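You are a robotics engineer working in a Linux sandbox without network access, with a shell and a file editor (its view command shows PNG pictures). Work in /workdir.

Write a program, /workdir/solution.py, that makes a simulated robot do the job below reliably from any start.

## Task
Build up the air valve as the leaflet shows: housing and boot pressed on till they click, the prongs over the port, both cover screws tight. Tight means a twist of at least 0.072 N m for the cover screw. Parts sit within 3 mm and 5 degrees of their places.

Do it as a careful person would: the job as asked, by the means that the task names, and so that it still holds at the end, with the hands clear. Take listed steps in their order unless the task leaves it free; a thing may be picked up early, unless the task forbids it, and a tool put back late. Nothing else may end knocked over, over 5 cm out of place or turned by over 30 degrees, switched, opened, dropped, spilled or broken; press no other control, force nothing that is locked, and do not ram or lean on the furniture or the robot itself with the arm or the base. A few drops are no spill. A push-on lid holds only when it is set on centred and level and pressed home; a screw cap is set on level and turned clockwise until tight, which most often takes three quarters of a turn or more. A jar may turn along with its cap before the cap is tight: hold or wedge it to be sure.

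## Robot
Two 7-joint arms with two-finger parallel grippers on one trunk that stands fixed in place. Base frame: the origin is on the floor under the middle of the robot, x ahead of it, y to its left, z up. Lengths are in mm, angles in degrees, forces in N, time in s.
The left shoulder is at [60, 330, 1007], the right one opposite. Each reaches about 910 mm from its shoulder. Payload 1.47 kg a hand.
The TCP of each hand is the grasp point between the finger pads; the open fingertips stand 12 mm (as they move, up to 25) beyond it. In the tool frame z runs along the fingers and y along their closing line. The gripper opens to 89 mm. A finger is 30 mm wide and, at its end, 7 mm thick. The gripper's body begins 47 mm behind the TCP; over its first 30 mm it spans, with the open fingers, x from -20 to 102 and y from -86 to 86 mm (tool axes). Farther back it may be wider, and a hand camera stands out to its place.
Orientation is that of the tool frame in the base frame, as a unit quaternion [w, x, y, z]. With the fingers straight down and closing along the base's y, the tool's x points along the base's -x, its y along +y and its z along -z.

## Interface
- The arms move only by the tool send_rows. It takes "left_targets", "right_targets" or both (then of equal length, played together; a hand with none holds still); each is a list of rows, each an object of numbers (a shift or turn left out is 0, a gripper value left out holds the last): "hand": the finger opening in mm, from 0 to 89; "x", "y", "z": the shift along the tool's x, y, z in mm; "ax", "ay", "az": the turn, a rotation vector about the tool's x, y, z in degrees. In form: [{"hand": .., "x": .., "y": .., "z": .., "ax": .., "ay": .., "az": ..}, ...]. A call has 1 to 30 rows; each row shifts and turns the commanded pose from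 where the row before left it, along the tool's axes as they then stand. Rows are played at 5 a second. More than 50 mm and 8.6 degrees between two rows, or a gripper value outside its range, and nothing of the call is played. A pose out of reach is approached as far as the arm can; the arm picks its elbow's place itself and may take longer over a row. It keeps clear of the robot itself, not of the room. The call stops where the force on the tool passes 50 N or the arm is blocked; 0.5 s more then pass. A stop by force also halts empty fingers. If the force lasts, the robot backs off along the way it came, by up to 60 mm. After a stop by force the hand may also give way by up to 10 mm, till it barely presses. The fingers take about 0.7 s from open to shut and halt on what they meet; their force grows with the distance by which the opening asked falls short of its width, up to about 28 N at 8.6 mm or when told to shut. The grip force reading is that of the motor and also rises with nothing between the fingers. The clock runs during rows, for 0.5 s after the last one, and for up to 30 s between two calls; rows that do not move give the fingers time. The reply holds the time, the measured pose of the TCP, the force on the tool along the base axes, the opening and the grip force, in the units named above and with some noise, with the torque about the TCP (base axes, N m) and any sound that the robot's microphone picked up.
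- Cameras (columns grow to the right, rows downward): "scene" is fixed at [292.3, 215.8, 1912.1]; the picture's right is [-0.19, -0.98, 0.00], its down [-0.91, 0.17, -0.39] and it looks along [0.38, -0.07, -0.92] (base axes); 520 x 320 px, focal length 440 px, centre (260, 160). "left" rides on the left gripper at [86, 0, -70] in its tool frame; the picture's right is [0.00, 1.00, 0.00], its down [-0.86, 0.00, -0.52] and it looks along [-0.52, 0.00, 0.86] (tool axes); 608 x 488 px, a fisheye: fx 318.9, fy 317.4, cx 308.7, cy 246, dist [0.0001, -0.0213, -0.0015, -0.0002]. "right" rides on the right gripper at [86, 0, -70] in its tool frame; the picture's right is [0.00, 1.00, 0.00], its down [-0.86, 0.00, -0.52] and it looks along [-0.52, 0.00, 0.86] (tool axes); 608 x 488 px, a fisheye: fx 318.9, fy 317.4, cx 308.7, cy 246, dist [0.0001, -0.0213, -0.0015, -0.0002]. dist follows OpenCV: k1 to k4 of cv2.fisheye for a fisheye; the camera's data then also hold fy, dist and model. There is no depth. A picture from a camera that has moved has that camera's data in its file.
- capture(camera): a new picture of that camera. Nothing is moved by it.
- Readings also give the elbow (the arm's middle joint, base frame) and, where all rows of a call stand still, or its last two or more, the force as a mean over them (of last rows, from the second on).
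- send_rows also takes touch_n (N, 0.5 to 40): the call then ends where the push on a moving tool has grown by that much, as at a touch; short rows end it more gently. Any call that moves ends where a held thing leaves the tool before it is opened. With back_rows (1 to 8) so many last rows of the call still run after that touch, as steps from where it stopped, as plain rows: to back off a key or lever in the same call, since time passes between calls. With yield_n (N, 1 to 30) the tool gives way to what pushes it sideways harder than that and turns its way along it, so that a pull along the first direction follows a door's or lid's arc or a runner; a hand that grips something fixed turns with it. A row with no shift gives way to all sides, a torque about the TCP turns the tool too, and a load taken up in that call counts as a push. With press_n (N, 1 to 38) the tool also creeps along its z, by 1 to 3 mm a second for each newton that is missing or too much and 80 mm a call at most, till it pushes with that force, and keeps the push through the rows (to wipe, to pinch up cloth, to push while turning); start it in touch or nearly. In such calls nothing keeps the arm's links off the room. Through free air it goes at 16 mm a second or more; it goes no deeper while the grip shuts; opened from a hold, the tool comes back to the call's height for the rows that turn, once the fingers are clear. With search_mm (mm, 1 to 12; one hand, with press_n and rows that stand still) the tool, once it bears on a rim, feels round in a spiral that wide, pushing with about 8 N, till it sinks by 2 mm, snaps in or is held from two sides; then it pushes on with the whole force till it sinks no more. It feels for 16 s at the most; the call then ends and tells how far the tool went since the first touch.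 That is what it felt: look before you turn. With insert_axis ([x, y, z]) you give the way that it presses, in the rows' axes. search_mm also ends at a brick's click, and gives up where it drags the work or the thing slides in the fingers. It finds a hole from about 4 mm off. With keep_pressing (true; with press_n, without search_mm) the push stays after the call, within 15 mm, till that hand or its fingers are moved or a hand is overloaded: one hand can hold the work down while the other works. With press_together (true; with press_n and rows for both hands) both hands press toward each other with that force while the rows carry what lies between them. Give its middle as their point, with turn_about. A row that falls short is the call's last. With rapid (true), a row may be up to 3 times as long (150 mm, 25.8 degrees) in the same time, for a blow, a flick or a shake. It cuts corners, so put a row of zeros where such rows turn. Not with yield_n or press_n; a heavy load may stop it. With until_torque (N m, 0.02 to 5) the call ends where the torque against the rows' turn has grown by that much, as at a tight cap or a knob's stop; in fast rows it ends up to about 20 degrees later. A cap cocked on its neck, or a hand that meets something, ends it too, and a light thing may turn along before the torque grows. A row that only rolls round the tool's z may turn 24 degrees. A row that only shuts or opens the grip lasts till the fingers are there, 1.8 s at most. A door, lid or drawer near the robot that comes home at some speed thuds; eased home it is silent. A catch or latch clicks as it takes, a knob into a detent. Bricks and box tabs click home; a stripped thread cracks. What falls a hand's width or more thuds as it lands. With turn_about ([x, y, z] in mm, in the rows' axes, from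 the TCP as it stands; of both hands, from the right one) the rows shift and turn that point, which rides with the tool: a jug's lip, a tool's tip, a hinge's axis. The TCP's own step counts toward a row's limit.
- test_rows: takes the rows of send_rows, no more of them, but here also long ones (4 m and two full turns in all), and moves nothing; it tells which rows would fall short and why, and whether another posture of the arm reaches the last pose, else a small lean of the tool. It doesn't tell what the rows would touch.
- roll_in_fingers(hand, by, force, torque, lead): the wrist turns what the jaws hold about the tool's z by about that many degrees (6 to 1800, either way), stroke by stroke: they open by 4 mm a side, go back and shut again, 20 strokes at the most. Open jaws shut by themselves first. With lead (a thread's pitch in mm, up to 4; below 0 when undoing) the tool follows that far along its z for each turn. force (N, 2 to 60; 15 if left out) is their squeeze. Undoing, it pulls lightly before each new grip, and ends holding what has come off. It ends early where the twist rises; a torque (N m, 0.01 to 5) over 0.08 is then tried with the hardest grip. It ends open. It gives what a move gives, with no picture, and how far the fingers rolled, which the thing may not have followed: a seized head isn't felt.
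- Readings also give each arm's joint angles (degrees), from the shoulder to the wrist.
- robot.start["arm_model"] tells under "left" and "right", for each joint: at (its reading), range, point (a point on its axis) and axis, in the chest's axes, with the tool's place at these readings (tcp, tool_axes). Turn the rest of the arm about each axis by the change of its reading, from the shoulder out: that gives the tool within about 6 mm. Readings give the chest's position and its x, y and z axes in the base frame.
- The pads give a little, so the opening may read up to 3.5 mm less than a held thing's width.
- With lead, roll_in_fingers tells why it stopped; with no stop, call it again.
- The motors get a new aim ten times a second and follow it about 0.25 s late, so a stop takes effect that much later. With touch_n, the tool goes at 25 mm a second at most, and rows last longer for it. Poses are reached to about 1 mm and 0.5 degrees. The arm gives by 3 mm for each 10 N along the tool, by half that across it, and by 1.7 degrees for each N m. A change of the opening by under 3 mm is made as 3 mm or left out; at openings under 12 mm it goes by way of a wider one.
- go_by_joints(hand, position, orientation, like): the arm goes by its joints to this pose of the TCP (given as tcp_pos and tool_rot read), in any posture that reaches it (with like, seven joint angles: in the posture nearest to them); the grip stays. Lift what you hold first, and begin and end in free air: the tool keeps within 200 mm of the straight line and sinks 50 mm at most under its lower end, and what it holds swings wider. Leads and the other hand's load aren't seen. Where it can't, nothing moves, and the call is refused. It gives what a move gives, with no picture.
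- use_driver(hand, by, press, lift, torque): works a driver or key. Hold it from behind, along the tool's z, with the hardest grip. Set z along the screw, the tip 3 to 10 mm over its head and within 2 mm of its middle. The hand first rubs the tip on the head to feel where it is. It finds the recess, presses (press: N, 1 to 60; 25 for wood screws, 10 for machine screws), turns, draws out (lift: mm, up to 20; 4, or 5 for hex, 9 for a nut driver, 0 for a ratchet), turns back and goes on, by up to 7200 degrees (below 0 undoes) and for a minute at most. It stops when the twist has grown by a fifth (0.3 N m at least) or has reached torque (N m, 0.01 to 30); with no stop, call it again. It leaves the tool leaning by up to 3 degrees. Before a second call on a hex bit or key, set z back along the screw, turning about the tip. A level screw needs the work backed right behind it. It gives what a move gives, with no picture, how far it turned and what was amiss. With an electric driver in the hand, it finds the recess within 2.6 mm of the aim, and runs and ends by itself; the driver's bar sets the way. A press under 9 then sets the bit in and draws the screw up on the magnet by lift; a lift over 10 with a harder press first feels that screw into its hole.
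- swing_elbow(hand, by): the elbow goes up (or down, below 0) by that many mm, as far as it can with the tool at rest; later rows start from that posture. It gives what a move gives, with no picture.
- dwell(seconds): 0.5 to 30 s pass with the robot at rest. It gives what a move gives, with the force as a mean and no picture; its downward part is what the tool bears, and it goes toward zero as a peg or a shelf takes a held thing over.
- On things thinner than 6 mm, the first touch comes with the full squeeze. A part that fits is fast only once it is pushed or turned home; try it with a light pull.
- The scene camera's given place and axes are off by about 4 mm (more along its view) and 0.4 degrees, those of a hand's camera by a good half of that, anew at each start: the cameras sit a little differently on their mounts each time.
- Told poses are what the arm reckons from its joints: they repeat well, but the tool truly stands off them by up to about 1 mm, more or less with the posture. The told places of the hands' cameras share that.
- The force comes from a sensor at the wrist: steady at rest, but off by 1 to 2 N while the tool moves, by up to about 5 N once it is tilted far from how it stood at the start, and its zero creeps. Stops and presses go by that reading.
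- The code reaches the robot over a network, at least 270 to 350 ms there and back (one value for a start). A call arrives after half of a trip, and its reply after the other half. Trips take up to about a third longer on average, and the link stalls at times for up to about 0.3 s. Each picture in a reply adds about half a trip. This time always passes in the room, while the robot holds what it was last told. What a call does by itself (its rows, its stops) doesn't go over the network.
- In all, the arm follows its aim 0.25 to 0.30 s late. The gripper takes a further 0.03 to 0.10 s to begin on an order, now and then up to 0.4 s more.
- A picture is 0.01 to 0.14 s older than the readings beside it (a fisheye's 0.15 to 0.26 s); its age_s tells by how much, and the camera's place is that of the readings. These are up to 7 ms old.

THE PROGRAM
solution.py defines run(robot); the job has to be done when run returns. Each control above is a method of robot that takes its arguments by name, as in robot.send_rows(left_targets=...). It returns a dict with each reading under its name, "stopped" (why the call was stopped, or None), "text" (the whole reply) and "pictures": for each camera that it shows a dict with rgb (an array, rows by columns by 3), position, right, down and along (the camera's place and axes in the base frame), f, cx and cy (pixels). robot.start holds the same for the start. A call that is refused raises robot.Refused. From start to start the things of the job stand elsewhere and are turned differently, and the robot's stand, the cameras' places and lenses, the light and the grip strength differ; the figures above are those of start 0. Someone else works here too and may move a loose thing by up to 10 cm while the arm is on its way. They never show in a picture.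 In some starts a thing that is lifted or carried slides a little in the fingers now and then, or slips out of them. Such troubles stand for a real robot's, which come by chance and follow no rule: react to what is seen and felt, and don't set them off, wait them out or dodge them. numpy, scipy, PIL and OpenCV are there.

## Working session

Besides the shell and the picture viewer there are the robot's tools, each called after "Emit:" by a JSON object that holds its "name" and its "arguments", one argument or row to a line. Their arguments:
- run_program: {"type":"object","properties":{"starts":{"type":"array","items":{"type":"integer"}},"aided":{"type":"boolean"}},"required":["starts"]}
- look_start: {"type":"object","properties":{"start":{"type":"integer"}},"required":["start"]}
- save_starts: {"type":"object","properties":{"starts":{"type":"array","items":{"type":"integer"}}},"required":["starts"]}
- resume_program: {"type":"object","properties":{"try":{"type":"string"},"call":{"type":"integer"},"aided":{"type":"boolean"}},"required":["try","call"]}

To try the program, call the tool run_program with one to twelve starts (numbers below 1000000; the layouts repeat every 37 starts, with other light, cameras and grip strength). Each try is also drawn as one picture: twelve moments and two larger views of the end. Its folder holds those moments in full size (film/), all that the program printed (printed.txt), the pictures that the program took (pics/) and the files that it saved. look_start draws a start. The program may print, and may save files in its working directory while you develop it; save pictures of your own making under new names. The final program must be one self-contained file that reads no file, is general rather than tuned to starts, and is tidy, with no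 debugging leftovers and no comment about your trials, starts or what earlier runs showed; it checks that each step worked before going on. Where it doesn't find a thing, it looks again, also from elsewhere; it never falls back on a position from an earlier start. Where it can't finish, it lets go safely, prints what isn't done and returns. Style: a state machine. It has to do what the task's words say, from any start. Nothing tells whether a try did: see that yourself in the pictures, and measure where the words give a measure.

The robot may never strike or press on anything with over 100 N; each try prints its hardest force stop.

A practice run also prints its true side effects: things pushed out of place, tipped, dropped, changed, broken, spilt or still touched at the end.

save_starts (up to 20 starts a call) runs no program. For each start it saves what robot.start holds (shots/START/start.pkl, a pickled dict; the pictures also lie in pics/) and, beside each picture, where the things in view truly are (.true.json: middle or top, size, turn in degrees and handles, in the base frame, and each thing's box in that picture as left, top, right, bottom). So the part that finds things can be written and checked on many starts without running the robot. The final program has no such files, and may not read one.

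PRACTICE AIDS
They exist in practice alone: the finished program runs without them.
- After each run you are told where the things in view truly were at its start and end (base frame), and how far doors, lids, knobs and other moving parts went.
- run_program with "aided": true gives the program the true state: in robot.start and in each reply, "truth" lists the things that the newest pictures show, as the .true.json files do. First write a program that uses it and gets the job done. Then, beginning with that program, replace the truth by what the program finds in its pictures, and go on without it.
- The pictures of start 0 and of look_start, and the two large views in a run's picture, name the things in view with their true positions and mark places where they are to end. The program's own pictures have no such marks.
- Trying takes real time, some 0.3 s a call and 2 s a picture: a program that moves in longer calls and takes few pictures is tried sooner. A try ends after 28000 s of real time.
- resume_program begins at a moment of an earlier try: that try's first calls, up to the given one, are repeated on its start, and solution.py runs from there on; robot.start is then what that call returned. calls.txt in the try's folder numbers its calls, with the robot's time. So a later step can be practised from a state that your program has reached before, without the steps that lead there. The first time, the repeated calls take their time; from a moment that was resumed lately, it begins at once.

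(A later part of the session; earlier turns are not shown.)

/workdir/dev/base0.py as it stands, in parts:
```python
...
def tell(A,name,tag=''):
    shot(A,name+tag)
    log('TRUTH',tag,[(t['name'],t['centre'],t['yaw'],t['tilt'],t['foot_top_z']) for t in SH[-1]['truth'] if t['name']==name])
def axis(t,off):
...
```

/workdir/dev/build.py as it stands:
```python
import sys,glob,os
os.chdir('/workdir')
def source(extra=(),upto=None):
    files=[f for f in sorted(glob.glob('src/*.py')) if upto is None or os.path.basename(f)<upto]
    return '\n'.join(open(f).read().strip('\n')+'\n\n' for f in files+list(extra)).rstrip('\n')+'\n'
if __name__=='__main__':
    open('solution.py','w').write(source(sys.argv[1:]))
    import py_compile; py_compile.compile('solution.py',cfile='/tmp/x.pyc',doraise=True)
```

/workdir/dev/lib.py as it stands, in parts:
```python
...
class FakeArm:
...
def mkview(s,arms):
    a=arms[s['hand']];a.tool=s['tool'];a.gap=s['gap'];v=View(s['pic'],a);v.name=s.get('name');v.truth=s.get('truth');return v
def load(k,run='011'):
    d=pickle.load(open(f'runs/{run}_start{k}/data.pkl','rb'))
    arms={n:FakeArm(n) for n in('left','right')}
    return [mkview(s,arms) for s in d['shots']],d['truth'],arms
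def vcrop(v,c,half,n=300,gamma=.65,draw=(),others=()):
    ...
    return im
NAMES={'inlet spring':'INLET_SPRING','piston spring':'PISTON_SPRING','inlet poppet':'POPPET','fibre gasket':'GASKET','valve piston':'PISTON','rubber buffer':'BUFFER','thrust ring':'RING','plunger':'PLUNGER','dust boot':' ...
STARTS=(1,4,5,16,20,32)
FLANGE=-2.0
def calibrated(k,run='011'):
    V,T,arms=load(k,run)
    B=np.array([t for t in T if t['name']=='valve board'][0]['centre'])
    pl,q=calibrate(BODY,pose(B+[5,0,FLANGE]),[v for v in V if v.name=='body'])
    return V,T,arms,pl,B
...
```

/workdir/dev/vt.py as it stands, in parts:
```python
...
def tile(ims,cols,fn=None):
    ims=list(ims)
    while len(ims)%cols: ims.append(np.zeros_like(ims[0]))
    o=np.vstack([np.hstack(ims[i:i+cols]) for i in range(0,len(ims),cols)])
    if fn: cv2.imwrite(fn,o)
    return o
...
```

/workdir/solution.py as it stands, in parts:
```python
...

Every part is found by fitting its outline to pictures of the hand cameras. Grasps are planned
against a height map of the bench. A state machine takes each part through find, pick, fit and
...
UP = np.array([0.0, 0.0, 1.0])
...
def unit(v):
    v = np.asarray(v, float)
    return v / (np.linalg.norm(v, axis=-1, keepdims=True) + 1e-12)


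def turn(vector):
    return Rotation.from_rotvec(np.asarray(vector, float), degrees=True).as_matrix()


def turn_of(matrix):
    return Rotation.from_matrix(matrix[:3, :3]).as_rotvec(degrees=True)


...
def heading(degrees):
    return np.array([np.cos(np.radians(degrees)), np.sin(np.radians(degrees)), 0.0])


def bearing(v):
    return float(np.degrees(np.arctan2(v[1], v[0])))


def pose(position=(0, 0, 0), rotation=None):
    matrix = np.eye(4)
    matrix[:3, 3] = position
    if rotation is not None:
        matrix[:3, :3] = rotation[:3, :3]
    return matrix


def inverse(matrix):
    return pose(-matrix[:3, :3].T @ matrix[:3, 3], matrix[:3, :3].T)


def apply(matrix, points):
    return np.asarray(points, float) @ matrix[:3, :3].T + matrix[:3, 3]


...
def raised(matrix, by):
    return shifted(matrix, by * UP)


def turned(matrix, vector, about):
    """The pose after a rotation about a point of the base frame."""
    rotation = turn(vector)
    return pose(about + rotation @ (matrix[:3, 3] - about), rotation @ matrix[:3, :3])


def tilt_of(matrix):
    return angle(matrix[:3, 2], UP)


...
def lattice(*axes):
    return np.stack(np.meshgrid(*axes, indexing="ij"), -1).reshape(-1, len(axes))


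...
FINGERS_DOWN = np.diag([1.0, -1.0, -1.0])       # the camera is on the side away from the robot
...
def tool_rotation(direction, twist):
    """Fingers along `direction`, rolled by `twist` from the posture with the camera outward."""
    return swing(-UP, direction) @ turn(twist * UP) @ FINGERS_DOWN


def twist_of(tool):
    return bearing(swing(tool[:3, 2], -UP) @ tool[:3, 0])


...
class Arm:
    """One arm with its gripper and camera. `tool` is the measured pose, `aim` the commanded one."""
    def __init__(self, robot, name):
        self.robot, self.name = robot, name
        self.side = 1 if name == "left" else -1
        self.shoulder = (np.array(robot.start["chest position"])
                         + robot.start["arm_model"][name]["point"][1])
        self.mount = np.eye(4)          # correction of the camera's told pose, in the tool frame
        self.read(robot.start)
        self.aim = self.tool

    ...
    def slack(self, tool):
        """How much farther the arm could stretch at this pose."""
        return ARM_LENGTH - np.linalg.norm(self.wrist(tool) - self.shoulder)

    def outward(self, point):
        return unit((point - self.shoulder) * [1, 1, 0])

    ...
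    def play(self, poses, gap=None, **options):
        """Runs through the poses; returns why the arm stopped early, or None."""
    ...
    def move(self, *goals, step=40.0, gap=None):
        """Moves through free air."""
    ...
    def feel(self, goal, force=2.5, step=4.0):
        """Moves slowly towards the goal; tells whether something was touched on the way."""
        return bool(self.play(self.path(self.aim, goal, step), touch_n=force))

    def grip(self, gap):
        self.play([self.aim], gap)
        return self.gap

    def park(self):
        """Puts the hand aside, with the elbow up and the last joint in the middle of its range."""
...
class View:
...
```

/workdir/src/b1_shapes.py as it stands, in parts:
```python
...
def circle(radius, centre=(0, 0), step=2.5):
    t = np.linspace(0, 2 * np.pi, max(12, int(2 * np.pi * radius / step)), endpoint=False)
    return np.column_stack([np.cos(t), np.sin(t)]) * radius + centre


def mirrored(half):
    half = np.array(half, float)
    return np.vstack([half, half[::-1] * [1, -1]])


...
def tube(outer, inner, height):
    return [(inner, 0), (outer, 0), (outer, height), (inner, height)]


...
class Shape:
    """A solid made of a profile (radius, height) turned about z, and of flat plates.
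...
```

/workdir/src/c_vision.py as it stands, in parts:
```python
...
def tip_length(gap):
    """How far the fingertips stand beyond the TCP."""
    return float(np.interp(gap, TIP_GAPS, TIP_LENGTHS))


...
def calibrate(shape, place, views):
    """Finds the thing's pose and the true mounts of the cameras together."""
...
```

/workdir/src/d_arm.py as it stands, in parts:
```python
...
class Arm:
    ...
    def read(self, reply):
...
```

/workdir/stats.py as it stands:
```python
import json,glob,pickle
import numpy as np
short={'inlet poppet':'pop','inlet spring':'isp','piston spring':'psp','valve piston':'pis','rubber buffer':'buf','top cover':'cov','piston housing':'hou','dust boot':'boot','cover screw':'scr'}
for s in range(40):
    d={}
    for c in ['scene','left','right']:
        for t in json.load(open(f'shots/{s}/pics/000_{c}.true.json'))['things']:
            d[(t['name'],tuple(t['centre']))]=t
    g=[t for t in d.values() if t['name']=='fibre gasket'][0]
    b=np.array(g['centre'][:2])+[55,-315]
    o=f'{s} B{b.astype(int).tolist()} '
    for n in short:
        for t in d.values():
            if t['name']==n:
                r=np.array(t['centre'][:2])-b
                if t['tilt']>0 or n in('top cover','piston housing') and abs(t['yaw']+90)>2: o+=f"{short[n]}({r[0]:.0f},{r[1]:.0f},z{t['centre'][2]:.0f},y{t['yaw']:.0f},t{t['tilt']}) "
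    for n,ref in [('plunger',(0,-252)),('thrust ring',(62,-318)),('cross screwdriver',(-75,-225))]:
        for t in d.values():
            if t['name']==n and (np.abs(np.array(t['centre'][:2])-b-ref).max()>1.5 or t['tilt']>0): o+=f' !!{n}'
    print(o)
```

View /workdir/v/a.png

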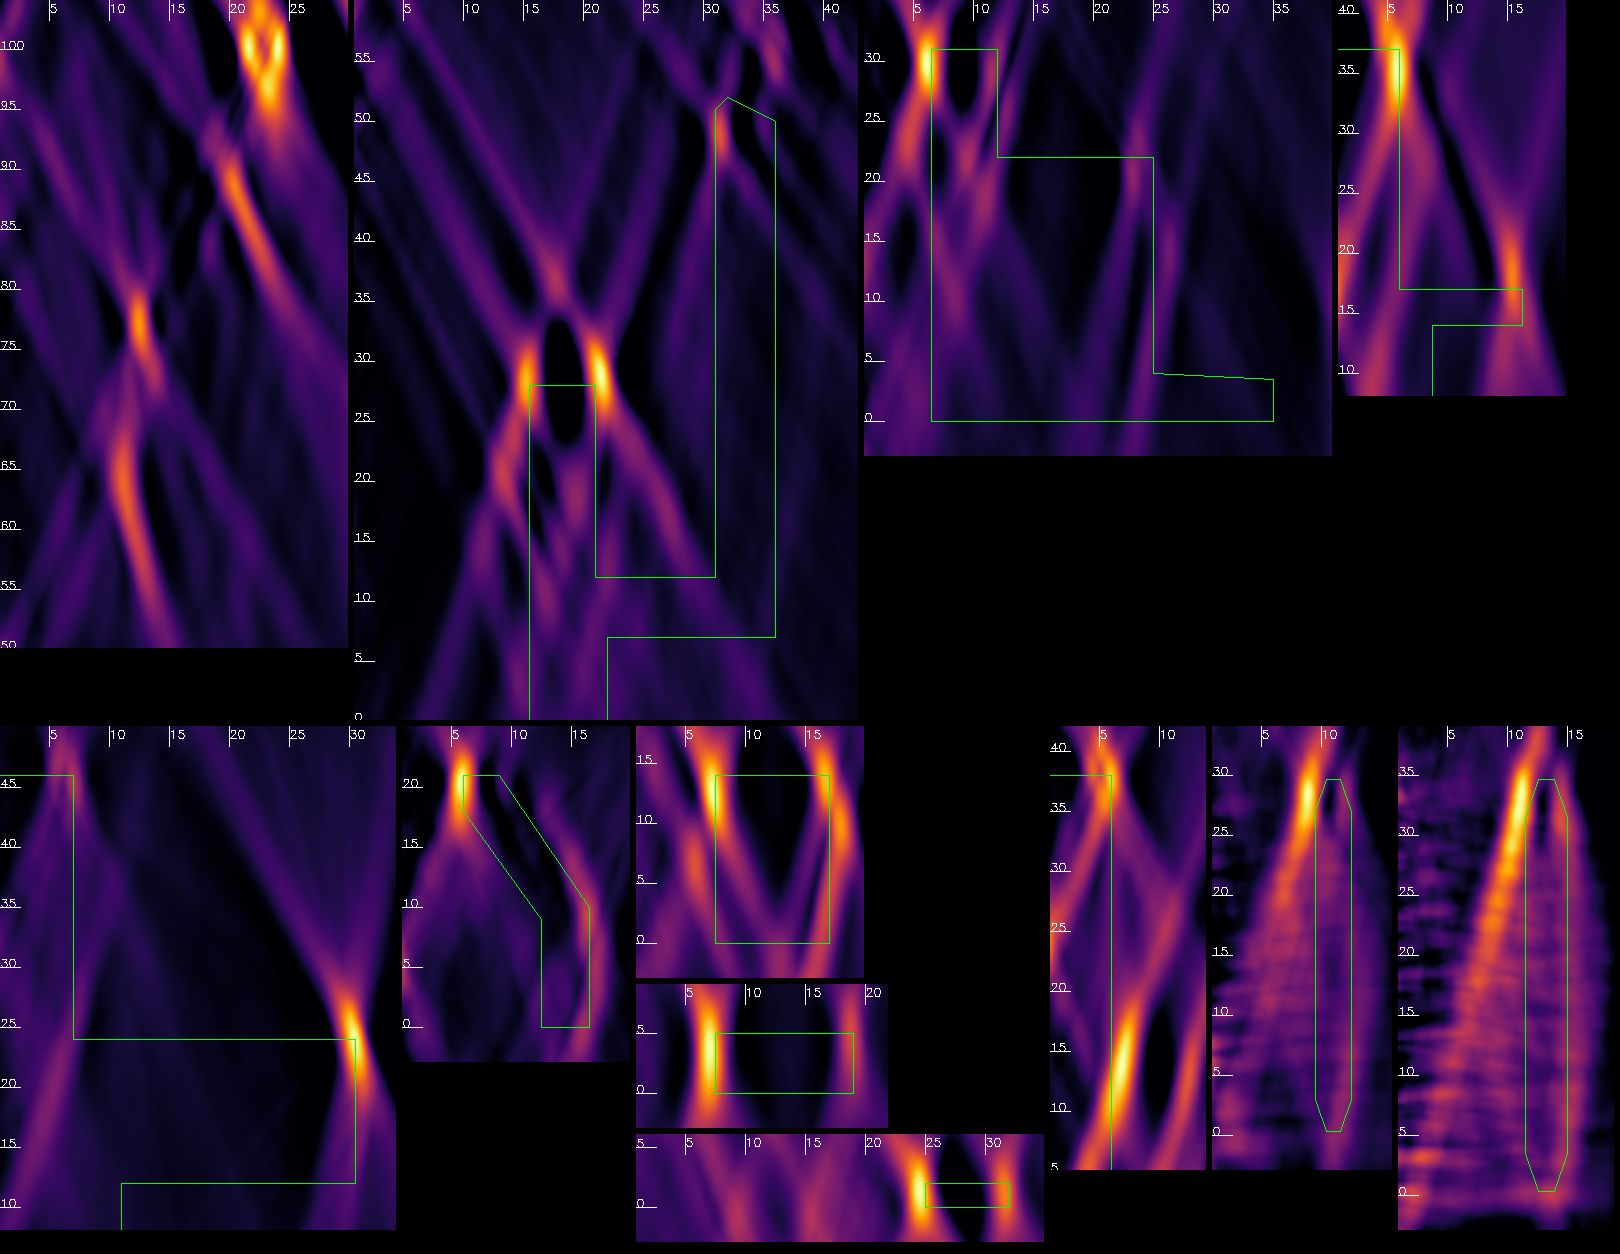

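```bash
cd /workdir && cat > src/b2_models.py <<'E'

def spring(outer, inner, height):
    return Shape([(inner + 0.8, 1), (outer - 0.8, 1), (outer, 2.8), (outer, height - 2.8),
                  (outer - 0.8, height - 1), (inner + 0.8, height - 1), (inner, height - 2.8),
                  (inner, 2.8)])


SCREW_HOLES = [(2.3, 46.2), (2.3, -46.2)]
QUARTER = np.array([(31.4, 3), (30.6, 8), (29.5, 14), (29.5, 25), (28.2, 28.2), (25, 29.5),
                    (14, 29.5), (8, 30.6), (3, 31.4)])
FLANGE = Shape(plates=[(mirrored(np.vstack([QUARTER, QUARTER[::-1] * [-1, 1]])),
                        [circle(24)] + [circle(1.8, c) for c in lattice(*[[-23.5, 23.5]] * 2)],
                        0, 0)])
INLET_SPRING = spring(12.2, 9.1, 30)
PISTON_SPRING = spring(14.7, 11.3, 35)
POPPET = Shape([(0, 0), (8.75, 0), (8.75, 14), (16.25, 14), (16.25, 16), (15.7, 17.3), (5.9, 17.3),
                (5.9, 35.8), (5, 37), (0, 37)])
GASKET = Shape(tube(31.9, 24.7, 2))
PISTON = Shape([(0, 0), (11, 0), (11, 12), (30.5, 12), (30.5, 22.8), (6.9, 22.8), (6.9, 45.3),
                (0, 45.3)])
BUFFER = Shape(tube(16.9, 7.4, 13.2))
RING = Shape(tube(18.9, 7.2, 4.7))
PLUNGER = Shape(tube(5.9, 0, 37), step=1.5)
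BOOT = Shape([(12.5, 0), (16.5, 0), (16.5, 9.5), (9, 21), (5.9, 21), (5.9, 17), (12.5, 9)])
SCREW = Shape([(0, 0), (2, 0), (2, 14), (4.4, 14), (4.4, 18), (0, 18)], step=1.0)
HOUSING = Shape(
    [(15.4, 0), (22, 0), (22, 7), (36, 7), (36, 47.5), (31.2, 47.5), (31.2, 12), (21.3, 12),
     (21.3, 27), (15.4, 27)],
    [(mirrored([(48.8, 7.2), (45.5, 11.5), (40, 16.8), (35.5, 24.5), (26.5, 35), (24.6, 48.5),
                (21.5, 52), (7, 62), (2.3, 63.7), (-2, 62), (-17.5, 50.3), (-52.5, 51.8),
                (-54.4, 50), (-54.8, 38.8), (-52.8, 37), (-23, 34.2), (-29.5, 28.2),
                (-35.3, 20.5), (-39, 12), (-40.6, 4)]),
      [circle(35.8)] + [circle(2.7, c) for c in SCREW_HOLES], 47, 54.4)], step=2.5)
COVER = Shape(
    [(6.2, 0), (35, 0), (35, 3.5), (23.7, 4), (23.7, 21.3), (11.8, 21.3), (11.8, 30.3),
     (6.2, 30.3)],
    [(mirrored([(37.5, 11.5), (29, 30), (8, 56.5), (-3.5, 56.5), (-26.5, 32.5), (-39, 14.5),
                (-51.5, 7.2)]),
      [circle(6.2)] + [circle(2.5, c) for c in SCREW_HOLES], 3.5, 8.5)], step=2.5)
E
sed -i 's/^FLANGE=-2.0//; s/calibrate(BODY,pose(B+\[5,0,FLANGE\])/calibrate(FLANGE,pose(B+[5,0,98])/' dev/lib.py
cat > dev/expbase.py <<'E'
import pickle,base64
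np.set_printoptions(precision=2,suppress=True,linewidth=200)
NAMES={'inlet spring':'INLET_SPRING','piston spring':'PISTON_SPRING','inlet poppet':'POPPET','fibre gasket':'GASKET','valve piston':'PISTON','rubber buffer':'BUFFER','thrust ring':'RING','plunger':'PLUNGER','dust boot':'BOOT','cover screw':'SCREW','piston housing':'HOUSING','top cover':'COVER'}
def log(*a):
    with open('log.txt','a') as f: print(*a,file=f)
class Spy:
    def __init__(s,robot,n0=0):
        s.r=robot;s.start=robot.start;s.Refused=robot.Refused;s.n=n0;s.truth={};s.note(robot.start);s.shots=[];s.last=robot.start
    def note(s,d):
        seen={}
        for t in d.get('truth',[]): seen.setdefault(t['name'],{})[tuple(t['centre'])]=t
        for n in seen:
            if n=='cover screw' and len(seen[n])==1 and n in s.truth:
                t=list(seen[n].values())[0];old=sorted(s.truth[n],key=lambda o:np.linalg.norm(np.subtract(o['centre'],t['centre'])))
                s.truth[n]=[t]+[o for o in old if np.linalg.norm(np.subtract(o['centre'],t['centre']))>8][-1:]
            else: s.truth[n]=list(seen[n].values())
    def __getattr__(s,name):
        f=getattr(s.r,name)
        def g(**k):
            d=f(**k);s.n+=1;s.note(d)
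            if 'time_s' in d: s.last=d
            extra=[l for l in d.get('text','').split('\n') if l and not any(l.startswith(p) for p in('left_','right_','time_s','chest','picture','truth'))]
            if name!='capture' and extra: log(f'      [{s.n}] {name}:',' | '.join(extra)[:400])
            return d
        return g
def hover(A,c,dist,lean,twist):
    d=turn(np.cross(A.outward(c),UP)*lean)@-UP
    T=pose(c-d*dist,tool_rotation(d,bearing(A.outward(c))+twist))
    while A.slack(T)<3: T=turned(T,np.cross(A.outward(c),UP),c)
    return T
def go(A,T,z=985,gap=None):
    A.move(pose([*A.aim[:2,3],max(z,A.aim[2,3])],A.aim))
    A.move(pose([*T[:2,3],max(z,T[2,3])],T),T,gap=gap)
def across(axis_point,axis,out,tau,width,low,lead=None):
    out=unit(out-axis*(out@axis));t=np.radians(tau)
    z=-np.cos(t)*axis+np.sin(t)*out;x=np.cos(t)*out+np.sin(t)*axis
    R=np.column_stack([x,np.cross(z,x),z])
    if lead is None: lead=np.interp(abs(tau),[0,10,45,90],[-13,-6,0,6])
    sg=1 if tau>=0 else -1
    corner=axis_point+axis*(low+3)+out*lead*sg
    return pose(corner-R@[-13*sg,0,tip_length(width)-3],R)
class X:
    def __init__(s,robot,state=None):
        if state:
            st=pickle.loads(base64.b64decode(state));robot.start=dict(st['start'],**robot.start)
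        s.r=r=Spy(robot,st['n'] if state else 0);s.L,s.R=Arm(r,'left'),Arm(r,'right');s.P={};s.valve=None
        if state:
            r.truth=dict(st['truth'],**r.truth);s.valve=st['valve'];s.P=st['P']
            for A,m in zip((s.L,s.R),st['arms']): A.mount,A.zoom,A.aim=m
    def mark(s,name):
        r=s.r;s.L.play([s.L.aim])
        st=dict(n=r.n,truth=r.truth,valve=s.valve,P=s.P,arms=[(A.mount,A.zoom,A.aim) for A in(s.L,s.R)],start={k:r.start[k] for k in('arm_model','chest position')})
        open(f'state_{name}.txt','w').write(base64.b64encode(pickle.dumps(st)).decode());log('MARK',name,'call',r.n,'t',r.last['time_s']);s.save()
    def save(s): pickle.dump(dict(shots=s.r.shots,truth=s.r.truth),open('data.pkl','wb'))
    def look(s,A,name,**k):
        A.play([A.aim]);pic=s.r.capture(camera=A.name)['pictures'][A.name]
        s.r.shots.append(dict(name=name,pic=pic,tool=A.tool,gap=A.gap,hand=A.name,mount=A.mount,zoom=A.zoom,valve=s.valve,T=dict(s.r.truth),P=dict(s.P),**k));return View(pic,A)
    def aside(s,A): go(A,pose([380,400*A.side,1080],FINGERS_DOWN))
    def begin(s):
        L,R=s.L,s.R
        ok=[L.park(),R.park()]
        if not ok[0]: L.park()
        for A in(L,R):
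            Rr=tool_rotation(turn([0,-18,0])@-UP,0);A.move(pose(np.array([600,180*A.side,1180])-Rr@[86,0,-70],Rr));s.look(A,'wide');s.aside(A)
        s.B=np.array(s.r.truth['valve board'][0]['centre']);c=s.B+[5,0,98];V=[]
        for A in(L,R):
            for d,l,t in[(70,0,-90),(70,0,0),(70,0,90),(80,40,0)]: A.move(hover(A,c,d,l,t));V.append(s.look(A,'body'))
            s.aside(A)
        s.valve,q=calibrate(FLANGE,pose(c),V);s.valve=pose(s.valve[:3,3],turn(UP*turn_of(s.valve)[2]))
        log('valve',s.valve[:3,3]-s.B,q.mean(),[(A.mount[:3,3],turn_of(A.mount),A.zoom) for A in(L,R)])
    def find(s,name,i=0,A=None):
        t=s.r.truth[name][i];sh=globals()[NAMES[name]];c=np.array(t['centre'],float)
        A=A or(s.L if c[1]>s.valve[1,3] else s.R)
        near=abs(c[1]-s.valve[1,3])<150;V=[]
        for tw in(-40,40):
            T=hover(A,c,150 if near else 85,5,tw)
            go(A,T,985 if tw<0 else 0,89);V.append(s.look(A,name))
        t=min(s.r.truth[name],key=lambda o:np.linalg.norm(o['centre']-c));G=[]
        for h in([0] if t['tilt']==0 else range(0,360,30)):
            Rr=turn(heading(h)*t['tilt'])@turn(UP*(t['yaw']+90)*(not sh.round));G.append(pose(np.array(t['centre'])-Rr@sh.centre,Rr))
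        p,q=max([fit(sh,g,V,doubt=(3,3,1,.1,.1,5) if t['tilt']==0 else(3,3,1,15,15,15),blurs=BLURS[2:]) for g in G],key=lambda r:r[1].mean())
        log('found',name,p[:3,3],'tilt',round(tilt_of(p),1),'q',q.mean().round(2),'truth',t['centre']);return A,sh,p
    def exact(s,A,T,tol=.3,tries=4):
        for i in range(tries):
            e=T[:3,3]-A.tool[:3,3]
            if np.linalg.norm(e[:2])<tol: break
            A.play([raised(T,4),T])
        return T[:3,3]-A.tool[:3,3]
    def pick(s,A,sh,p,T,width,clear=5,gap=0,up=70):
        go(A,raised(T,35),min(985,A.aim[2,3]),min(89,width+2*clear))
        A.move(raised(T,12));hit=A.feel(T,3);e=s.exact(A,T) if not hit else None
        f0=A.force.copy();g=A.grip(gap);hold=inverse(A.tool)@p
        if sh.round:
            hold[1,3]-=apply(hold,sh.centre)[1]
        A.move(raised(A.aim,8),step=4);A.move(raised(A.aim,up))
        v=s.look(A,'held');p2,q=fit(sh,A.tool@hold,[v],doubt=(2,2,2,4,4,4),blurs=BLURS[2:]);h2=inverse(A.tool)@p2
        log('picked hit',hit,'err',e,'gap',g,A.gap,'df',A.force-f0,'in hand shift',apply(h2,sh.centre)-apply(hold,sh.centre),turn_of(h2@inverse(hold)),q.mean().round(2))
        return hold
    def target(s,A,hold,goal,spin=True,tw=0):
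        if spin:
            T=goal@inverse(hold);a=bearing(A.outward(goal[:3,3]))+tw-twist_of(T)
            goal=turned(goal,UP*a,goal[:3,3])
        return goal@inverse(hold)
    def lower(s,A,hold,T,start,extra=3,force=2.5):
        go(A,raised(T,start));e=s.exact(A,raised(T,start));f0=A.force.copy()
        hit=A.feel(raised(T,-extra),force,2)
        log('lowered hit',hit,'start err',e,'foot',(A.tool@hold)[:3,3]-s.valve[:3,3],'df',A.force-f0)
        return hit
    def release(s,A,gap,up=45):
        A.grip(gap);A.move(raised(A.aim,10),step=5);A.move(raised(A.aim,up))
    def inspect(s,A,name,z):
        c=s.valve[:3,3]+UP*z
        for tw,l in((-45,10),(45,10)): A.move(hover(A,c,75,l,tw),gap=89);s.look(A,'check '+name)
        log('  truth',name,[(np.array(t['centre'])-s.valve[:3,3],t['tilt'],t['yaw'],np.array(t['foot_top_z'])-s.valve[2,3]) for t in s.r.truth[name]])
    def simple(s,name,width,low,tau,seat,start,opening,gap=0,out=None,tw=0,extra=3,force=2.5,clear=5):
        A,sh,p=s.find(name);o=A.outward(p[:3,3]) if out is None else np.array(out,float)
        T=across(p[:3,3],p[:3,2],o,tau,width,low)
        hold=s.pick(A,sh,p,T,width,clear,gap)
        T=s.target(A,hold,raised(s.valve,seat),True,tw)
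        s.lower(A,hold,T,start,extra,force);s.look(A,'lowered '+name);s.release(A,opening);s.inspect(A,name,seat+sh.height);s.aside(A);s.mark(name.split()[-1]+name[0])
E
cat > dev/e1.py <<'E'
def run(robot):
    x=X(robot)
    try:
        x.begin();x.mark('begin')
        x.simple('inlet spring',24.5,20,42,-37,28,28)
        x.simple('inlet poppet',12,24,10,-21,25,22)
        x.simple('fibre gasket',64,-2,0,0,12,72,out=[1,0,0],tw=90 if 0 else 0)
    finally: x.save()
E
python3 dev/build.py dev/expbase.py dev/e1.py && python3 stats.py | awk '$1==3||$1==12||$1==33||$1==35'
```

```text
3 B[645, 80] 
12 B[595, 30] 
33 B[545, 30] 
35 B[595, 30] 
```

```bash
cd /workdir && cat >> dev/expbase.py <<'E'
    def housing(s,beta=180,rmid=33.7,width=13.7,depth=12,tau=0):
        A,sh,p=s.find('piston housing');rad=p[:3,:3]@heading(beta);o=np.cross(UP,rad)
        if o@A.outward(p[:3,3])<0: o=-o
        T=across(p[:3,3]+rad*rmid,p[:3,2],o,tau,width,54.4-depth)
        hold=s.pick(A,sh,p,T,width,6,up=130)
        T=s.target(A,hold,raised(s.valve,-5),False)
        s.lower(A,hold,T,28,3,4);s.look(A,'lowered housing');s.release(A,26);s.inspect(A,'piston housing',50);s.mark('housing_set')
        return A
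    def press(s,A,c,gap,out,force,tau=0):
        T=across(c,UP,out,tau,gap,0);go(A,raised(T,10),0,gap);hit=A.feel(raised(T,-6),3,2);z0=A.tool[2,3];log('press touch',hit,z0-T[2,3]);f0=A.force.copy()
        for f in force:
            A.play([A.aim]*8,press_n=f,insert_axis=(A.aim[:3,:3].T@-UP).tolist());log('  press',f,'dz',round(A.tool[2,3]-z0,2),A.force-f0)
        A.move(raised(A.aim,8),step=4);hit=A.feel(raised(T,-9),3,2);log('  retouch',A.tool[2,3]-T[2,3]);A.move(raised(A.aim,40))
E
cat > dev/e1.py <<'E'
def run(robot):
    x=X(robot)
    try:
        x.begin();x.mark('begin')
        x.simple('inlet spring',24.5,20,42,-37,28,28)
        x.simple('inlet poppet',12,24,10,-21,25,22)
        x.simple('fibre gasket',64,-2,0,0,12,72,out=[1,0,0])
        A=x.housing()
        x.press(A,x.valve[:3,3]+UP*49.4,76,np.array([1.,0,0]),[8,15,22,30]);x.inspect(A,'piston housing',50);x.aside(A);x.mark('housing')
        x.simple('piston spring',29.7,23,5,-5+3,32,33)
        x.simple('valve piston',14,33,5,15,35,24)
    finally: x.save()
E
python3 dev/build.py dev/expbase.py dev/e1.py
```

```text
(no output)
```

Emit:
{"name": "run_program", "arguments": {
  "starts": [12,33,35],
  "aided": true
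}}

```text
start 12: the program crashed; ended at 174 s after 106 calls; force stops 0; side effects: av inlet is still touched; picture: runs/012_start12/film.png
truly, at the start (base frame, mm): inlet spring middle [743.0, 286.0, 755.0], turned 19.0 degrees; inlet poppet middle [492.0, 124.0, 770.0], turned -75.0 degrees; fibre gasket middle [540.0, 345.0, 761.0], turned -90.0 degrees; piston spring middle [515.0, 221.0, 770.0], turned -25.0 degrees; valve piston middle [715.0, 385.0, 763.0], turned -118.0 degrees; rubber buffer middle [638.0, -217.0, 759.0], turned -11.0 degrees; thrust ring middle [657.0, -288.0, 762.0], turned -90.0 degrees; top cover middle [643.0, -120.0, 767.0], turned -90.0 degrees; plunger middle [595.0, -222.0, 771.0], turned -90.0 degrees; piston housing middle [637.0, 195.0, 780.0], turned -90.0 degrees; dust boot middle [592.0, -288.0, 762.0], turned -90.0 degrees; cross screwdriver middle [520.0, -195.0, 767.0], turned -90.0 degrees; mounted air valve middle [593.0, 30.0, 802.0], turned -90.0 degrees; valve board middle [595.0, 30.0, 752.0], turned -90.0 degrees
truly, at the end (base frame, mm): inlet spring middle [600.0, 30.0, 823.0], turned -12.0 degrees; inlet poppet middle [567.0, 59.0, 951.0], turned -77.0 degrees; fibre gasket middle [540.0, 345.0, 761.0], turned -90.0 degrees; piston spring middle [515.0, 221.0, 770.0], turned -25.0 degrees; valve piston middle [715.0, 385.0, 763.0], turned -118.0 degrees; rubber buffer middle [638.0, -217.0, 759.0], turned -11.0 degrees; thrust ring middle [657.0, -288.0, 762.0], turned -90.0 degrees; top cover middle [642.0, -120.0, 767.0], turned -90.0 degrees; plunger middle [595.0, -222.0, 771.0], turned -90.0 degrees; piston housing middle [637.0, 195.0, 780.0], turned -90.0 degrees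; cover screw middle [737.0, -233.0, 743.0], turned -90.0 degrees; cover screw middle [450.0, 42.0, 743.0], turned 122.0 degrees; dust boot middle [592.0, -288.0, 762.0], turned -90.0 degrees; mounted air valve middle [593.0, 30.0, 802.0], turned -90.0 degrees; valve board middle [595.0, 30.0, 752.0], turned -90.0 degrees; cross screwdriver middle [520.0, -195.0, 767.0], turned -90.0 degrees
Traceback (most recent call last):
  File "solution.py", line 764, in run
    x.simple('inlet poppet',12,24,10,-21,25,22)
    ~~~~~~~~^^^^^^^^^^^^^^^^^^^^^^^^^^^^^^^^^^^
  File "solution.py", line 743, in simple
    s.lower(A,hold,T,start,extra,force);s.look(A,'lowered '+name);s.release(A,opening);s.inspect(A,name,seat+sh.height);s.aside(A);s.mark(name.split()[-1]+name[0])
    ~~~~~~~^^^^^^^^^^^^^^^^^^^^^^^^^^^^
  File "solution.py", line 728, in lower
    go(A,raised(T,start));e=s.exact(A,raised(T,start));f0=A.force.copy()
    ~~^^^^^^^^^^^^^^^^^^^
  File "solution.py", line 656, in go
    A.move(pose([*T[:2,3],max(z,T[2,3])],T),T,gap=gap)
    ~~~~~~^^^^^^^^^^^^^^^^^^^^^^^^^^^^^^^^^^^^^^^^^^^^
  File "solution.py", line 597, in move
    raise Trouble(f"the {self.name} hand fell short")
<run_path>.Trouble: the left hand fell short

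start 33: the program crashed; ended at 49 s after 25 calls; force stops 0; side effects: none; picture: runs/012_start33/film.png
truly, at the start (base frame, mm): inlet spring middle [472.0, 425.0, 755.0], turned -84.0 degrees; inlet poppet middle [443.0, 135.0, 770.0], turned 30.0 degrees; fibre gasket middle [490.0, 345.0, 761.0], turned -90.0 degrees; piston spring middle [675.0, 164.0, 758.0], turned 78.0 degrees; valve piston middle [592.0, 383.0, 775.0], turned -53.0 degrees; rubber buffer middle [561.0, -368.0, 747.0], turned 163.0 degrees; thrust ring middle [607.0, -288.0, 762.0], turned -90.0 degrees; top cover middle [593.0, -120.0, 767.0], turned -90.0 degrees; plunger middle [545.0, -222.0, 771.0], turned -90.0 degrees; piston housing middle [587.0, 195.0, 780.0], turned -90.0 degrees; dust boot middle [525.0, -304.0, 762.0], turned 56.0 degrees; mounted air valve middle [543.0, 30.0, 802.0], turned -90.0 degrees; valve board middle [545.0, 30.0, 752.0], turned -90.0 degrees; cross screwdriver middle [470.0, -195.0, 767.0], turned -90.0 degrees
truly, at the end (base frame, mm): inlet poppet middle [443.0, 135.0, 770.0], turned 30.0 degrees; piston spring middle [675.0, 164.0, 758.0], turned 78.0 degrees; valve piston middle [592.0, 383.0, 775.0], turned -53.0 degrees; rubber buffer middle [561.0, -368.0, 747.0], turned 163.0 degrees; thrust ring middle [607.0, -288.0, 762.0], turned -90.0 degrees; top cover middle [593.0, -120.0, 767.0], turned -90.0 degrees; plunger middle [545.0, -222.0, 771.0], turned -90.0 degrees; piston housing middle [587.0, 195.0, 780.0], turned -90.0 degrees; cover screw middle [673.0, 82.0, 744.0], turned 73.0 degrees; cover screw middle [682.0, -173.0, 744.0], turned 161.0 degrees; dust boot middle [525.0, -304.0, 762.0],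 turned 56.0 degrees; mounted air valve middle [543.0, 30.0, 802.0], turned -90.0 degrees; valve board middle [545.0, 30.0, 752.0], turned -90.0 degrees; cross screwdriver middle [470.0, -195.0, 767.0], turned -90.0 degrees; valve leaflet middle [845.0, -83.0, 873.0], turned -93.0 degrees
Traceback (most recent call last):
  File "solution.py", line 762, in run
    x.begin();x.mark('begin')
    ~~~~~~~^^
  File "solution.py", line 691, in begin
    s.aside(A)
    ~~~~~~~^^^
  File "solution.py", line 681, in aside
    def aside(s,A): go(A,pose([380,400*A.side,1080],FINGERS_DOWN))
                    ~~^^^^^^^^^^^^^^^^^^^^^^^^^^^^^^^^^^^^^^^^^^^^
  File "solution.py", line 655, in go
    A.move(pose([*A.aim[:2,3],max(z,A.aim[2,3])],A.aim))
    ~~~~~~^^^^^^^^^^^^^^^^^^^^^^^^^^^^^^^^^^^^^^^^^^^^^^
  File "solution.py", line 597, in move
    raise Trouble(f"the {self.name} hand fell short")
<run_path>.Trouble: the left hand fell short

start 35: the program crashed; ended at 334 s after 202 calls; force stops 0; side effects: av cup is still touched; picture: runs/012_start35/film.png
truly, at the start (base frame, mm): inlet spring middle [741.0, 264.0, 755.0], turned 26.0 degrees; inlet poppet middle [497.0, 18.0, 770.0], turned 29.0 degrees; fibre gasket middle [540.0, 345.0, 761.0], turned -90.0 degrees; piston spring middle [605.0, 289.0, 770.0], turned 175.0 degrees; valve piston middle [632.0, 415.0, 763.0], turned -118.0 degrees; rubber buffer middle [657.0, -222.0, 759.0], turned -90.0 degrees; thrust ring middle [657.0, -288.0, 762.0], turned -90.0 degrees; top cover middle [643.0, -120.0, 767.0], turned -90.0 degrees; plunger middle [595.0, -222.0, 771.0], turned -90.0 degrees; piston housing middle [637.0, 195.0, 780.0], turned -90.0 degrees; dust boot middle [605.0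, -360.0, 750.0], turned -33.0 degrees; cross screwdriver middle [520.0, -195.0, 767.0], turned -90.0 degrees; mounted air valve middle [593.0, 30.0, 802.0], turned -90.0 degrees; valve board middle [595.0, 30.0, 752.0], turned -90.0 degrees
truly, at the end (base frame, mm): inlet poppet middle [601.0, 30.0, 842.0], turned 24.0 degrees; fibre gasket middle [600.0, 30.0, 851.0], turned -120.0 degrees; piston spring middle [605.0, 289.0, 770.0], turned 175.0 degrees; valve piston middle [632.0, 415.0, 763.0], turned -118.0 degrees; rubber buffer middle [657.0, -222.0, 759.0], turned -90.0 degrees; thrust ring middle [657.0, -288.0, 762.0], turned -90.0 degrees; top cover middle [643.0, -120.0, 767.0], turned -90.0 degrees; plunger middle [595.0, -222.0, 771.0], turned -90.0 degrees; piston housing middle [597.0, 30.0, 872.0], turned -90.0 degrees; cover screw middle [727.0, 24.0, 743.0], turned -136.0 degrees; cover screw middle [709.0, 106.0, 743.0], turned 0.0 degrees; dust boot middle [605.0, -360.0, 750.0], turned -33.0 degrees; mounted air valve middle [593.0, 30.0, 802.0], turned -90.0 degrees; valve board middle [595.0, 30.0, 752.0], turned -90.0 degrees; cross screwdriver middle [520.0, -195.0, 767.0], turned -90.0 degrees; valve leaflet middle [884.0, 27.0, 873.0], turned -88.0 degrees
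Traceback (most recent call last):
  File "solution.py", line 767, in run
    x.press(A,x.valve[:3,3]+UP*49.4,76,np.array([1.,0,0]),[8,15,22,30]);x.inspect(A,'piston housing',50);x.aside(A);x.mark('housing')
    ~~~~~~~^^^^^^^^^^^^^^^^^^^^^^^^^^^^^^^^^^^^^^^^^^^^^^^^^^^^^^^^^^^^
  File "solution.py", line 756, in press
    A.move(raised(A.aim,8),step=4);hit=A.feel(raised(T,-9),3,2);log('  retouch',A.tool[2,3]-T[2,3]);A.move(raised(A.aim,40))
    ~~~~~~^^^^^^^^^^^^^^^^^^^^^^^^
  File "solution.py", line 597, in move
    raise Trouble(f"the {self.name} hand fell short")
<run_path>.Trouble: the left hand fell short
```

```bash
cd /workdir && for k in 12 33 35; do echo == $k; cut -c1-420 runs/012_start$k/log.txt | tail -42; done; tail -5 runs/012_start33/calls.txt | cut -c1-600
```

```text
== 12
      [64] send_rows: left joints allow a turn about the tool's z of: [240.0, -250.0]
      [65] send_rows: left joints allow a turn about the tool's z of: [240.0, -250.0]
      [66] send_rows: left joints allow a turn about the tool's z of: [240.0, -250.0]
      [67] send_rows: left joints allow a turn about the tool's z of: [240.0, -250.0]
      [68] send_rows: left joints allow a turn about the tool's z of: [240.0, -250.0]
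      [69] send_rows: left joints allow a turn about the tool's z of: [260.0, -310.0] | stopped in row 14 (left hand): the force on the tool changed by as much as was asked; the commanded pose now lies on the row's line, as far along as the tool got
lowered hit True start err [-0.04  0.19 -0.39] foot [ -0.11  -0.33 -30.22] df [0.5 0.  1.1]
      [70] send_rows: left joints allow a turn about the tool's z of: [260.0, -310.0]
      [72] send_rows: left joints allow a turn about the tool's z of: [260.0, -310.0]
      [73] send_rows: left joints allow a turn about the tool's z of: [350.0, -350.0]
      [74] send_rows: left joints allow a turn about the tool's z of: [60.0, -350.0]
      [75] send_rows: left hand out of reach, approached as far as the arm can: row 8 (row 8: joint 7 at its end (1 is at the shoulder); short by 1.0 mm and 5.0 degrees) | left joints allow a turn about the tool's z of: [0.0, -350.0]
      [76] send_rows: left joints allow a turn about the tool's z of: [0.0, -350.0]
      [78] send_rows: left joints allow a turn about the tool's z of: [80.0, -280.0]
      [79] send_rows: left joints allow a turn about the tool's z of: [80.0, -280.0]
  truth inlet spring [(array([  0.04,  -0.37, -26.87]), 0, -12.0, array([-41.87, -11.87]))]
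      [81] send_rows: left joints allow a turn about the tool's z of: [70.0, -290.0]
      [82] send_rows: left joints allow a turn about the tool's z of: [20.0, -360.0]
      [83] send_rows: left joints allow a turn about the tool's z of: [20.0, -360.0]
MARK springi call 83 t 143.0
      [84] send_rows: left joints allow a turn about the tool's z of: [20.0, -360.0]
      [85] send_rows: left joints allow a turn about the tool's z of: [0.0, -360.0]
      [86] send_rows: left joints allow a turn about the tool's z of: [0.0, -360.0]
      [88] send_rows: left joints allow a turn about the tool's z of: [0.0, -360.0]
      [89] send_rows: left joints allow a turn about the tool's z of: [80.0, -310.0]
      [90] send_rows: left joints allow a turn about the tool's z of: [80.0, -310.0]
found inlet poppet [491.94 124.54 753.37] tilt 0.0 q 0.61 truth [492.0, 124.0, 770.0]
      [92] send_rows: left joints allow a turn about the tool's z of: [80.0, -310.0]
      [93] send_rows: left joints allow a turn about the tool's z of: [50.0, -350.0]
      [94] send_rows: left joints allow a turn about the tool's z of: [50.0, -350.0]
      [95] send_rows: left joints allow a turn about the tool's z of: [50.0, -350.0]
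      [96] send_rows: left joints allow a turn about the tool's z of: [50.0, -350.0]
      [97] send_rows: left joints allow a turn about the tool's z of: [50.0, -350.0]
      [98] send_rows: left joints allow a turn about the tool's z of: [50.0, -350.0]
      [99] send_rows: left joints allow a turn about the tool's z of: [50.0, -350.0]
      [100] send_rows: left joints allow a turn about the tool's z of: [50.0, -350.0]
      [101] send_rows: left joints allow a turn about the tool's z of: [50.0, -350.0]
      [102] send_rows: left joints allow a turn about the tool's z of: [50.0, -350.0]
      [103] send_rows: left joints allow a turn about the tool's z of: [50.0, -350.0]
picked hit False err [ 0.41 -0.28  0.18] gap 11.9 11.9 df [-0.2  0.1 -0.8] in hand shift [0.6  0.29 0.45] [ 0.13 -0.79  0.03] 0.53
      [105] send_rows: left joints allow a turn about the tool's z of: [40.0, -350.0]
      [106] send_rows: left hand out of reach, approached as far as the arm can: row 3 (row 3: joint 6 at its end (1 is at the shoulder); short by 9.0 mm and 0.0 degrees) | left joints allow a turn about the tool's z of: [10.0, -340.0]
== 33
      [3] send_rows: left joints allow a turn about the tool's z of: [200.0, -150.0]
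      [4] send_rows: left joints allow a turn about the tool's z of: [200.0, -150.0]
      [6] send_rows: left joints allow a turn about the tool's z of: [200.0, -150.0]
      [7] send_rows: left joints allow a turn about the tool's z of: [240.0, -270.0]
      [8] send_rows: right joints allow a turn about the tool's z of: [150.0, -200.0]
      [9] send_rows: right joints allow a turn about the tool's z of: [150.0, -200.0]
      [11] send_rows: right joints allow a turn about the tool's z of: [150.0, -200.0]
      [12] send_rows: right joints allow a turn about the tool's z of: [270.0, -240.0]
      [13] send_rows: left joints allow a turn about the tool's z of: [90.0, -300.0]
      [14] send_rows: left joints allow a turn about the tool's z of: [90.0, -300.0]
      [16] send_rows: left joints allow a turn about the tool's z of: [180.0, -210.0]
      [17] send_rows: left joints allow a turn about the tool's z of: [180.0, -210.0]
      [19] send_rows: left joints allow a turn about the tool's z of: [270.0, -120.0]
      [20] send_rows: left joints allow a turn about the tool's z of: [270.0, -120.0]
      [22] send_rows: left joints allow a turn about the tool's z of: [230.0, -240.0]
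      [23] send_rows: left joints allow a turn about the tool's z of: [220.0, -240.0]
      [25] send_rows: left hand out of reach, approached as far as the arm can: row 1 (row 1: the arm can't take that pose from this posture; short by 35.0 mm and 0.0 degrees) | left joints allow a turn about the tool's z of: [220.0, -240.0]
== 35
      [166] send_rows: left joints allow a turn about the tool's z of: [250.0, -120.0]
      [167] send_rows: left joints allow a turn about the tool's z of: [250.0, -120.0]
found piston housing [639.07 195.58 751.02] tilt 0.1 q 0.57 truth [637.0, 195.0, 780.0]
      [169] send_rows: left joints allow a turn about the tool's z of: [250.0, -120.0]
      [170] send_rows: left joints allow a turn about the tool's z of: [140.0, -240.0]
      [171] send_rows: left joints allow a turn about the tool's z of: [140.0, -240.0]
      [172] send_rows: left joints allow a turn about the tool's z of: [140.0, -240.0]
      [173] send_rows: left joints allow a turn about the tool's z of: [140.0, -240.0]
      [174] send_rows: left joints allow a turn about the tool's z of: [140.0, -240.0]
      [175] send_rows: left joints allow a turn about the tool's z of: [140.0, -240.0]
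      [176] send_rows: left joints allow a turn about the tool's z of: [140.0, -240.0]
      [177] send_rows: left joints allow a turn about the tool's z of: [140.0, -240.0]
picked hit False err [-0.17  0.23  0.88] gap 13.6 13.6 df [-0.2  0.  -1.8] in hand shift [-0.35 -0.01  0.58] [-0.54  0.11  0.35] 0.56
      [179] send_rows: left joints allow a turn about the tool's z of: [130.0, -240.0]
      [180] send_rows: left joints allow a turn about the tool's z of: [150.0, -220.0]
      [181] send_rows: left joints allow a turn about the tool's z of: [150.0, -220.0]
      [182] send_rows: left joints allow a turn about the tool's z of: [150.0, -210.0] | stopped in row 16 (left hand): the force on the tool changed by as much as was asked; the commanded pose now lies on the row's line, as far along as the tool got
lowered hit True start err [ 0.05 -0.18  0.31] foot [ 0.16  0.02 -4.45] df [0.  0.3 0.3]
      [183] send_rows: left joints allow a turn about the tool's z of: [150.0, -210.0]
      [185] send_rows: left joints allow a turn about the tool's z of: [150.0, -210.0]
      [186] send_rows: left joints allow a turn about the tool's z of: [150.0, -220.0]
      [187] send_rows: left joints allow a turn about the tool's z of: [150.0, -220.0]
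      [188] send_rows: left joints allow a turn about the tool's z of: [160.0, -210.0]
      [189] send_rows: left joints allow a turn about the tool's z of: [160.0, -210.0]
      [191] send_rows: left joints allow a turn about the tool's z of: [250.0, -120.0]
      [192] send_rows: left joints allow a turn about the tool's z of: [250.0, -120.0]
  truth piston housing [(array([-3.08, -0.6 , 23.59]), 0, -90.0, array([-4.41, 51.59]))]
      [194] send_rows: left joints allow a turn about the tool's z of: [250.0, -120.0]
MARK housing_set call 194 t 315.3
      [195] send_rows: left joints allow a turn about the tool's z of: [250.0, -120.0]
      [196] send_rows: left joints allow a turn about the tool's z of: [230.0, -130.0]
      [197] send_rows: left joints allow a turn about the tool's z of: [230.0, -120.0] | stopped in row 7 (left hand): the force on the tool changed by as much as was asked; the commanded pose now lies on the row's line, as far along as the tool got
press touch True 1.609671847195841
      [198] send_rows: left joints allow a turn about the tool's z of: [230.0, -120.0]
  press 8 dz -0.5 [-2.   0.9  8.3]
      [199] send_rows: left joints allow a turn about the tool's z of: [230.0, -120.0]
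  press 15 dz 0.1 [-1.8  2.  16.1]
      [200] send_rows: left joints allow a turn about the tool's z of: [230.0, -120.0] | heard: snap
  press 22 dz -4.5 [-2.8  2.7 20.8]
      [201] send_rows: left joints allow a turn about the tool's z of: [230.0, -120.0]
  press 30 dz -3.9 [-5.7  5.3 30.4]
      [202] send_rows: left joints allow a turn about the tool's z of: [230.0, -120.0]
21 41.2 s capture
22 46.1 s send_rows
23 47.2 s send_rows
24 47.6 s capture
25 49.2 s send_rows
```

```bash
cd /workdir && cat > dev/lg.sh <<'E'
#!/bin/bash
# usage: lg.sh runs/NNN_startS
sed -E 's/ \| (left|right) joints allow[^]]*\]//; s/: (left|right) joints allow[^]]*\]( \|)?/:/; s/the force on the tool changed by as much as was asked; the commanded pose.*got/touch/' $1/log.txt | grep -vE '^ +\[[0-9]+\] send_rows:$' | cut -c1-${2:-330}
E
chmod +x dev/lg.sh; dev/lg.sh runs/012_start35; cat > /tmp/a.py <<'E'
exec(open('/workdir/dev/lib.py').read())
d=pickle.load(open('runs/012_start12/data.pkl','rb'))
d=pickle.load(open('runs/012_start35/data.pkl','rb'))
ims=[]
for s in d['shots']:
    if s['name'].startswith(('check','lowered')):
        a=FakeArm(s['hand']);a.mount=s['mount'];a.zoom=s['zoom'];v=mkview(s,{s['hand']:a})
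        ims.append(vcrop(v,s['valve'][:3,3]+UP*(30 if 'hous' in s['name'] else -5),65 if 'hous' in s['name'] else 42,300))
tile(ims,6,'v/a.png')
E
python3 /tmp/a.py
```

```text
valve [ 5.08  0.6  97.41] 0.6573626968990216 [(array([-2.72,  1.94,  2.4 ]), array([0.12, 0.06, 0.16]), np.float64(1.001481517400504)), (array([-0.66, -0.54,  2.96]), array([-0.13,  0.17,  0.03]), np.float64(1.003426811050726))]
MARK begin call 41 t 80.3
found inlet spring [740.81 265.07 739.51] tilt 0.0 q 0.46 truth [741.0, 264.0, 755.0]
picked hit False err [ 0.02 -0.16  0.95] gap 24.8 24.8 df [ 0.   0.  -0.4] in hand shift [ 0.52  0.02 -0.13] [ 0.24 -0.11  0.21] 0.63
      [64] send_rows: stopped in row 10 (left hand): touch
lowered hit True start err [ 0.29 -0.04 -0.4 ] foot [  0.52   0.02 -25.41] df [ 0.  -0.2 -0.3]
  truth inlet spring [(array([ -0.08,  -0.6 , -26.41]), 0, 3.0, array([-41.41, -11.41]))]
MARK springi call 78 t 139.9
found inlet poppet [497.14  18.75 752.77] tilt 0.0 q 0.62 truth [497.0, 18.0, 770.0]
picked hit False err [-0.14 -0.17 -0.02] gap 12.0 12.0 df [-0.1  0.3 -0.3] in hand shift [0.56 0.11 0.65] [0.69 2.5  0.13] 0.55
lowered hit False start err [ 0.11 -0.15 -0.37] foot [  0.57  -0.2  -24.23] df [ 0.4 -0.3  0. ]
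  truth inlet poppet [(array([ 0.92, -0.6 , -7.41]), 0, 24.0, array([-25.41,  11.59]))]
MARK poppeti call 118 t 201.8
found fibre gasket [539.16 345.25 758.72] tilt 0.0 q 0.65 truth [540.0, 345.0, 761.0]
picked hit False err [-0.04  0.35 -0.28] gap 63.9 63.9 df [0.1 0.3 0. ] in hand shift [-1.33  0.49  1.6 ] [-0.3  -0.45 -0.03] 0.53
      [146] send_rows: stopped in row 8 (left hand): touch
lowered hit True start err [-0.57 -0.06 -0.11] foot [0.97 0.67 1.41] df [0.1 0.  0.5]
  truth fibre gasket [(array([-0.08, -0.6 ,  1.59]), 0, -120.0, array([0.59, 2.59]))]
MARK gasketf call 160 t 263.8
found piston housing [639.07 195.58 751.02] tilt 0.1 q 0.57 truth [637.0, 195.0, 780.0]
picked hit False err [-0.17  0.23  0.88] gap 13.6 13.6 df [-0.2  0.  -1.8] in hand shift [-0.35 -0.01  0.58] [-0.54  0.11  0.35] 0.56
      [182] send_rows: stopped in row 16 (left hand): touch
lowered hit True start err [ 0.05 -0.18  0.31] foot [ 0.16  0.02 -4.45] df [0.  0.3 0.3]
  truth piston housing [(array([-3.08, -0.6 , 23.59]), 0, -90.0, array([-4.41, 51.59]))]
MARK housing_set call 194 t 315.3
      [197] send_rows: stopped in row 7 (left hand): touch
press touch True 1.609671847195841
  press 8 dz -0.5 [-2.   0.9  8.3]
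  press 15 dz 0.1 [-1.8  2.  16.1]
      [200] send_rows: heard: snap
  press 22 dz -4.5 [-2.8  2.7 20.8]
  press 30 dz -3.9 [-5.7  5.3 30.4]
```

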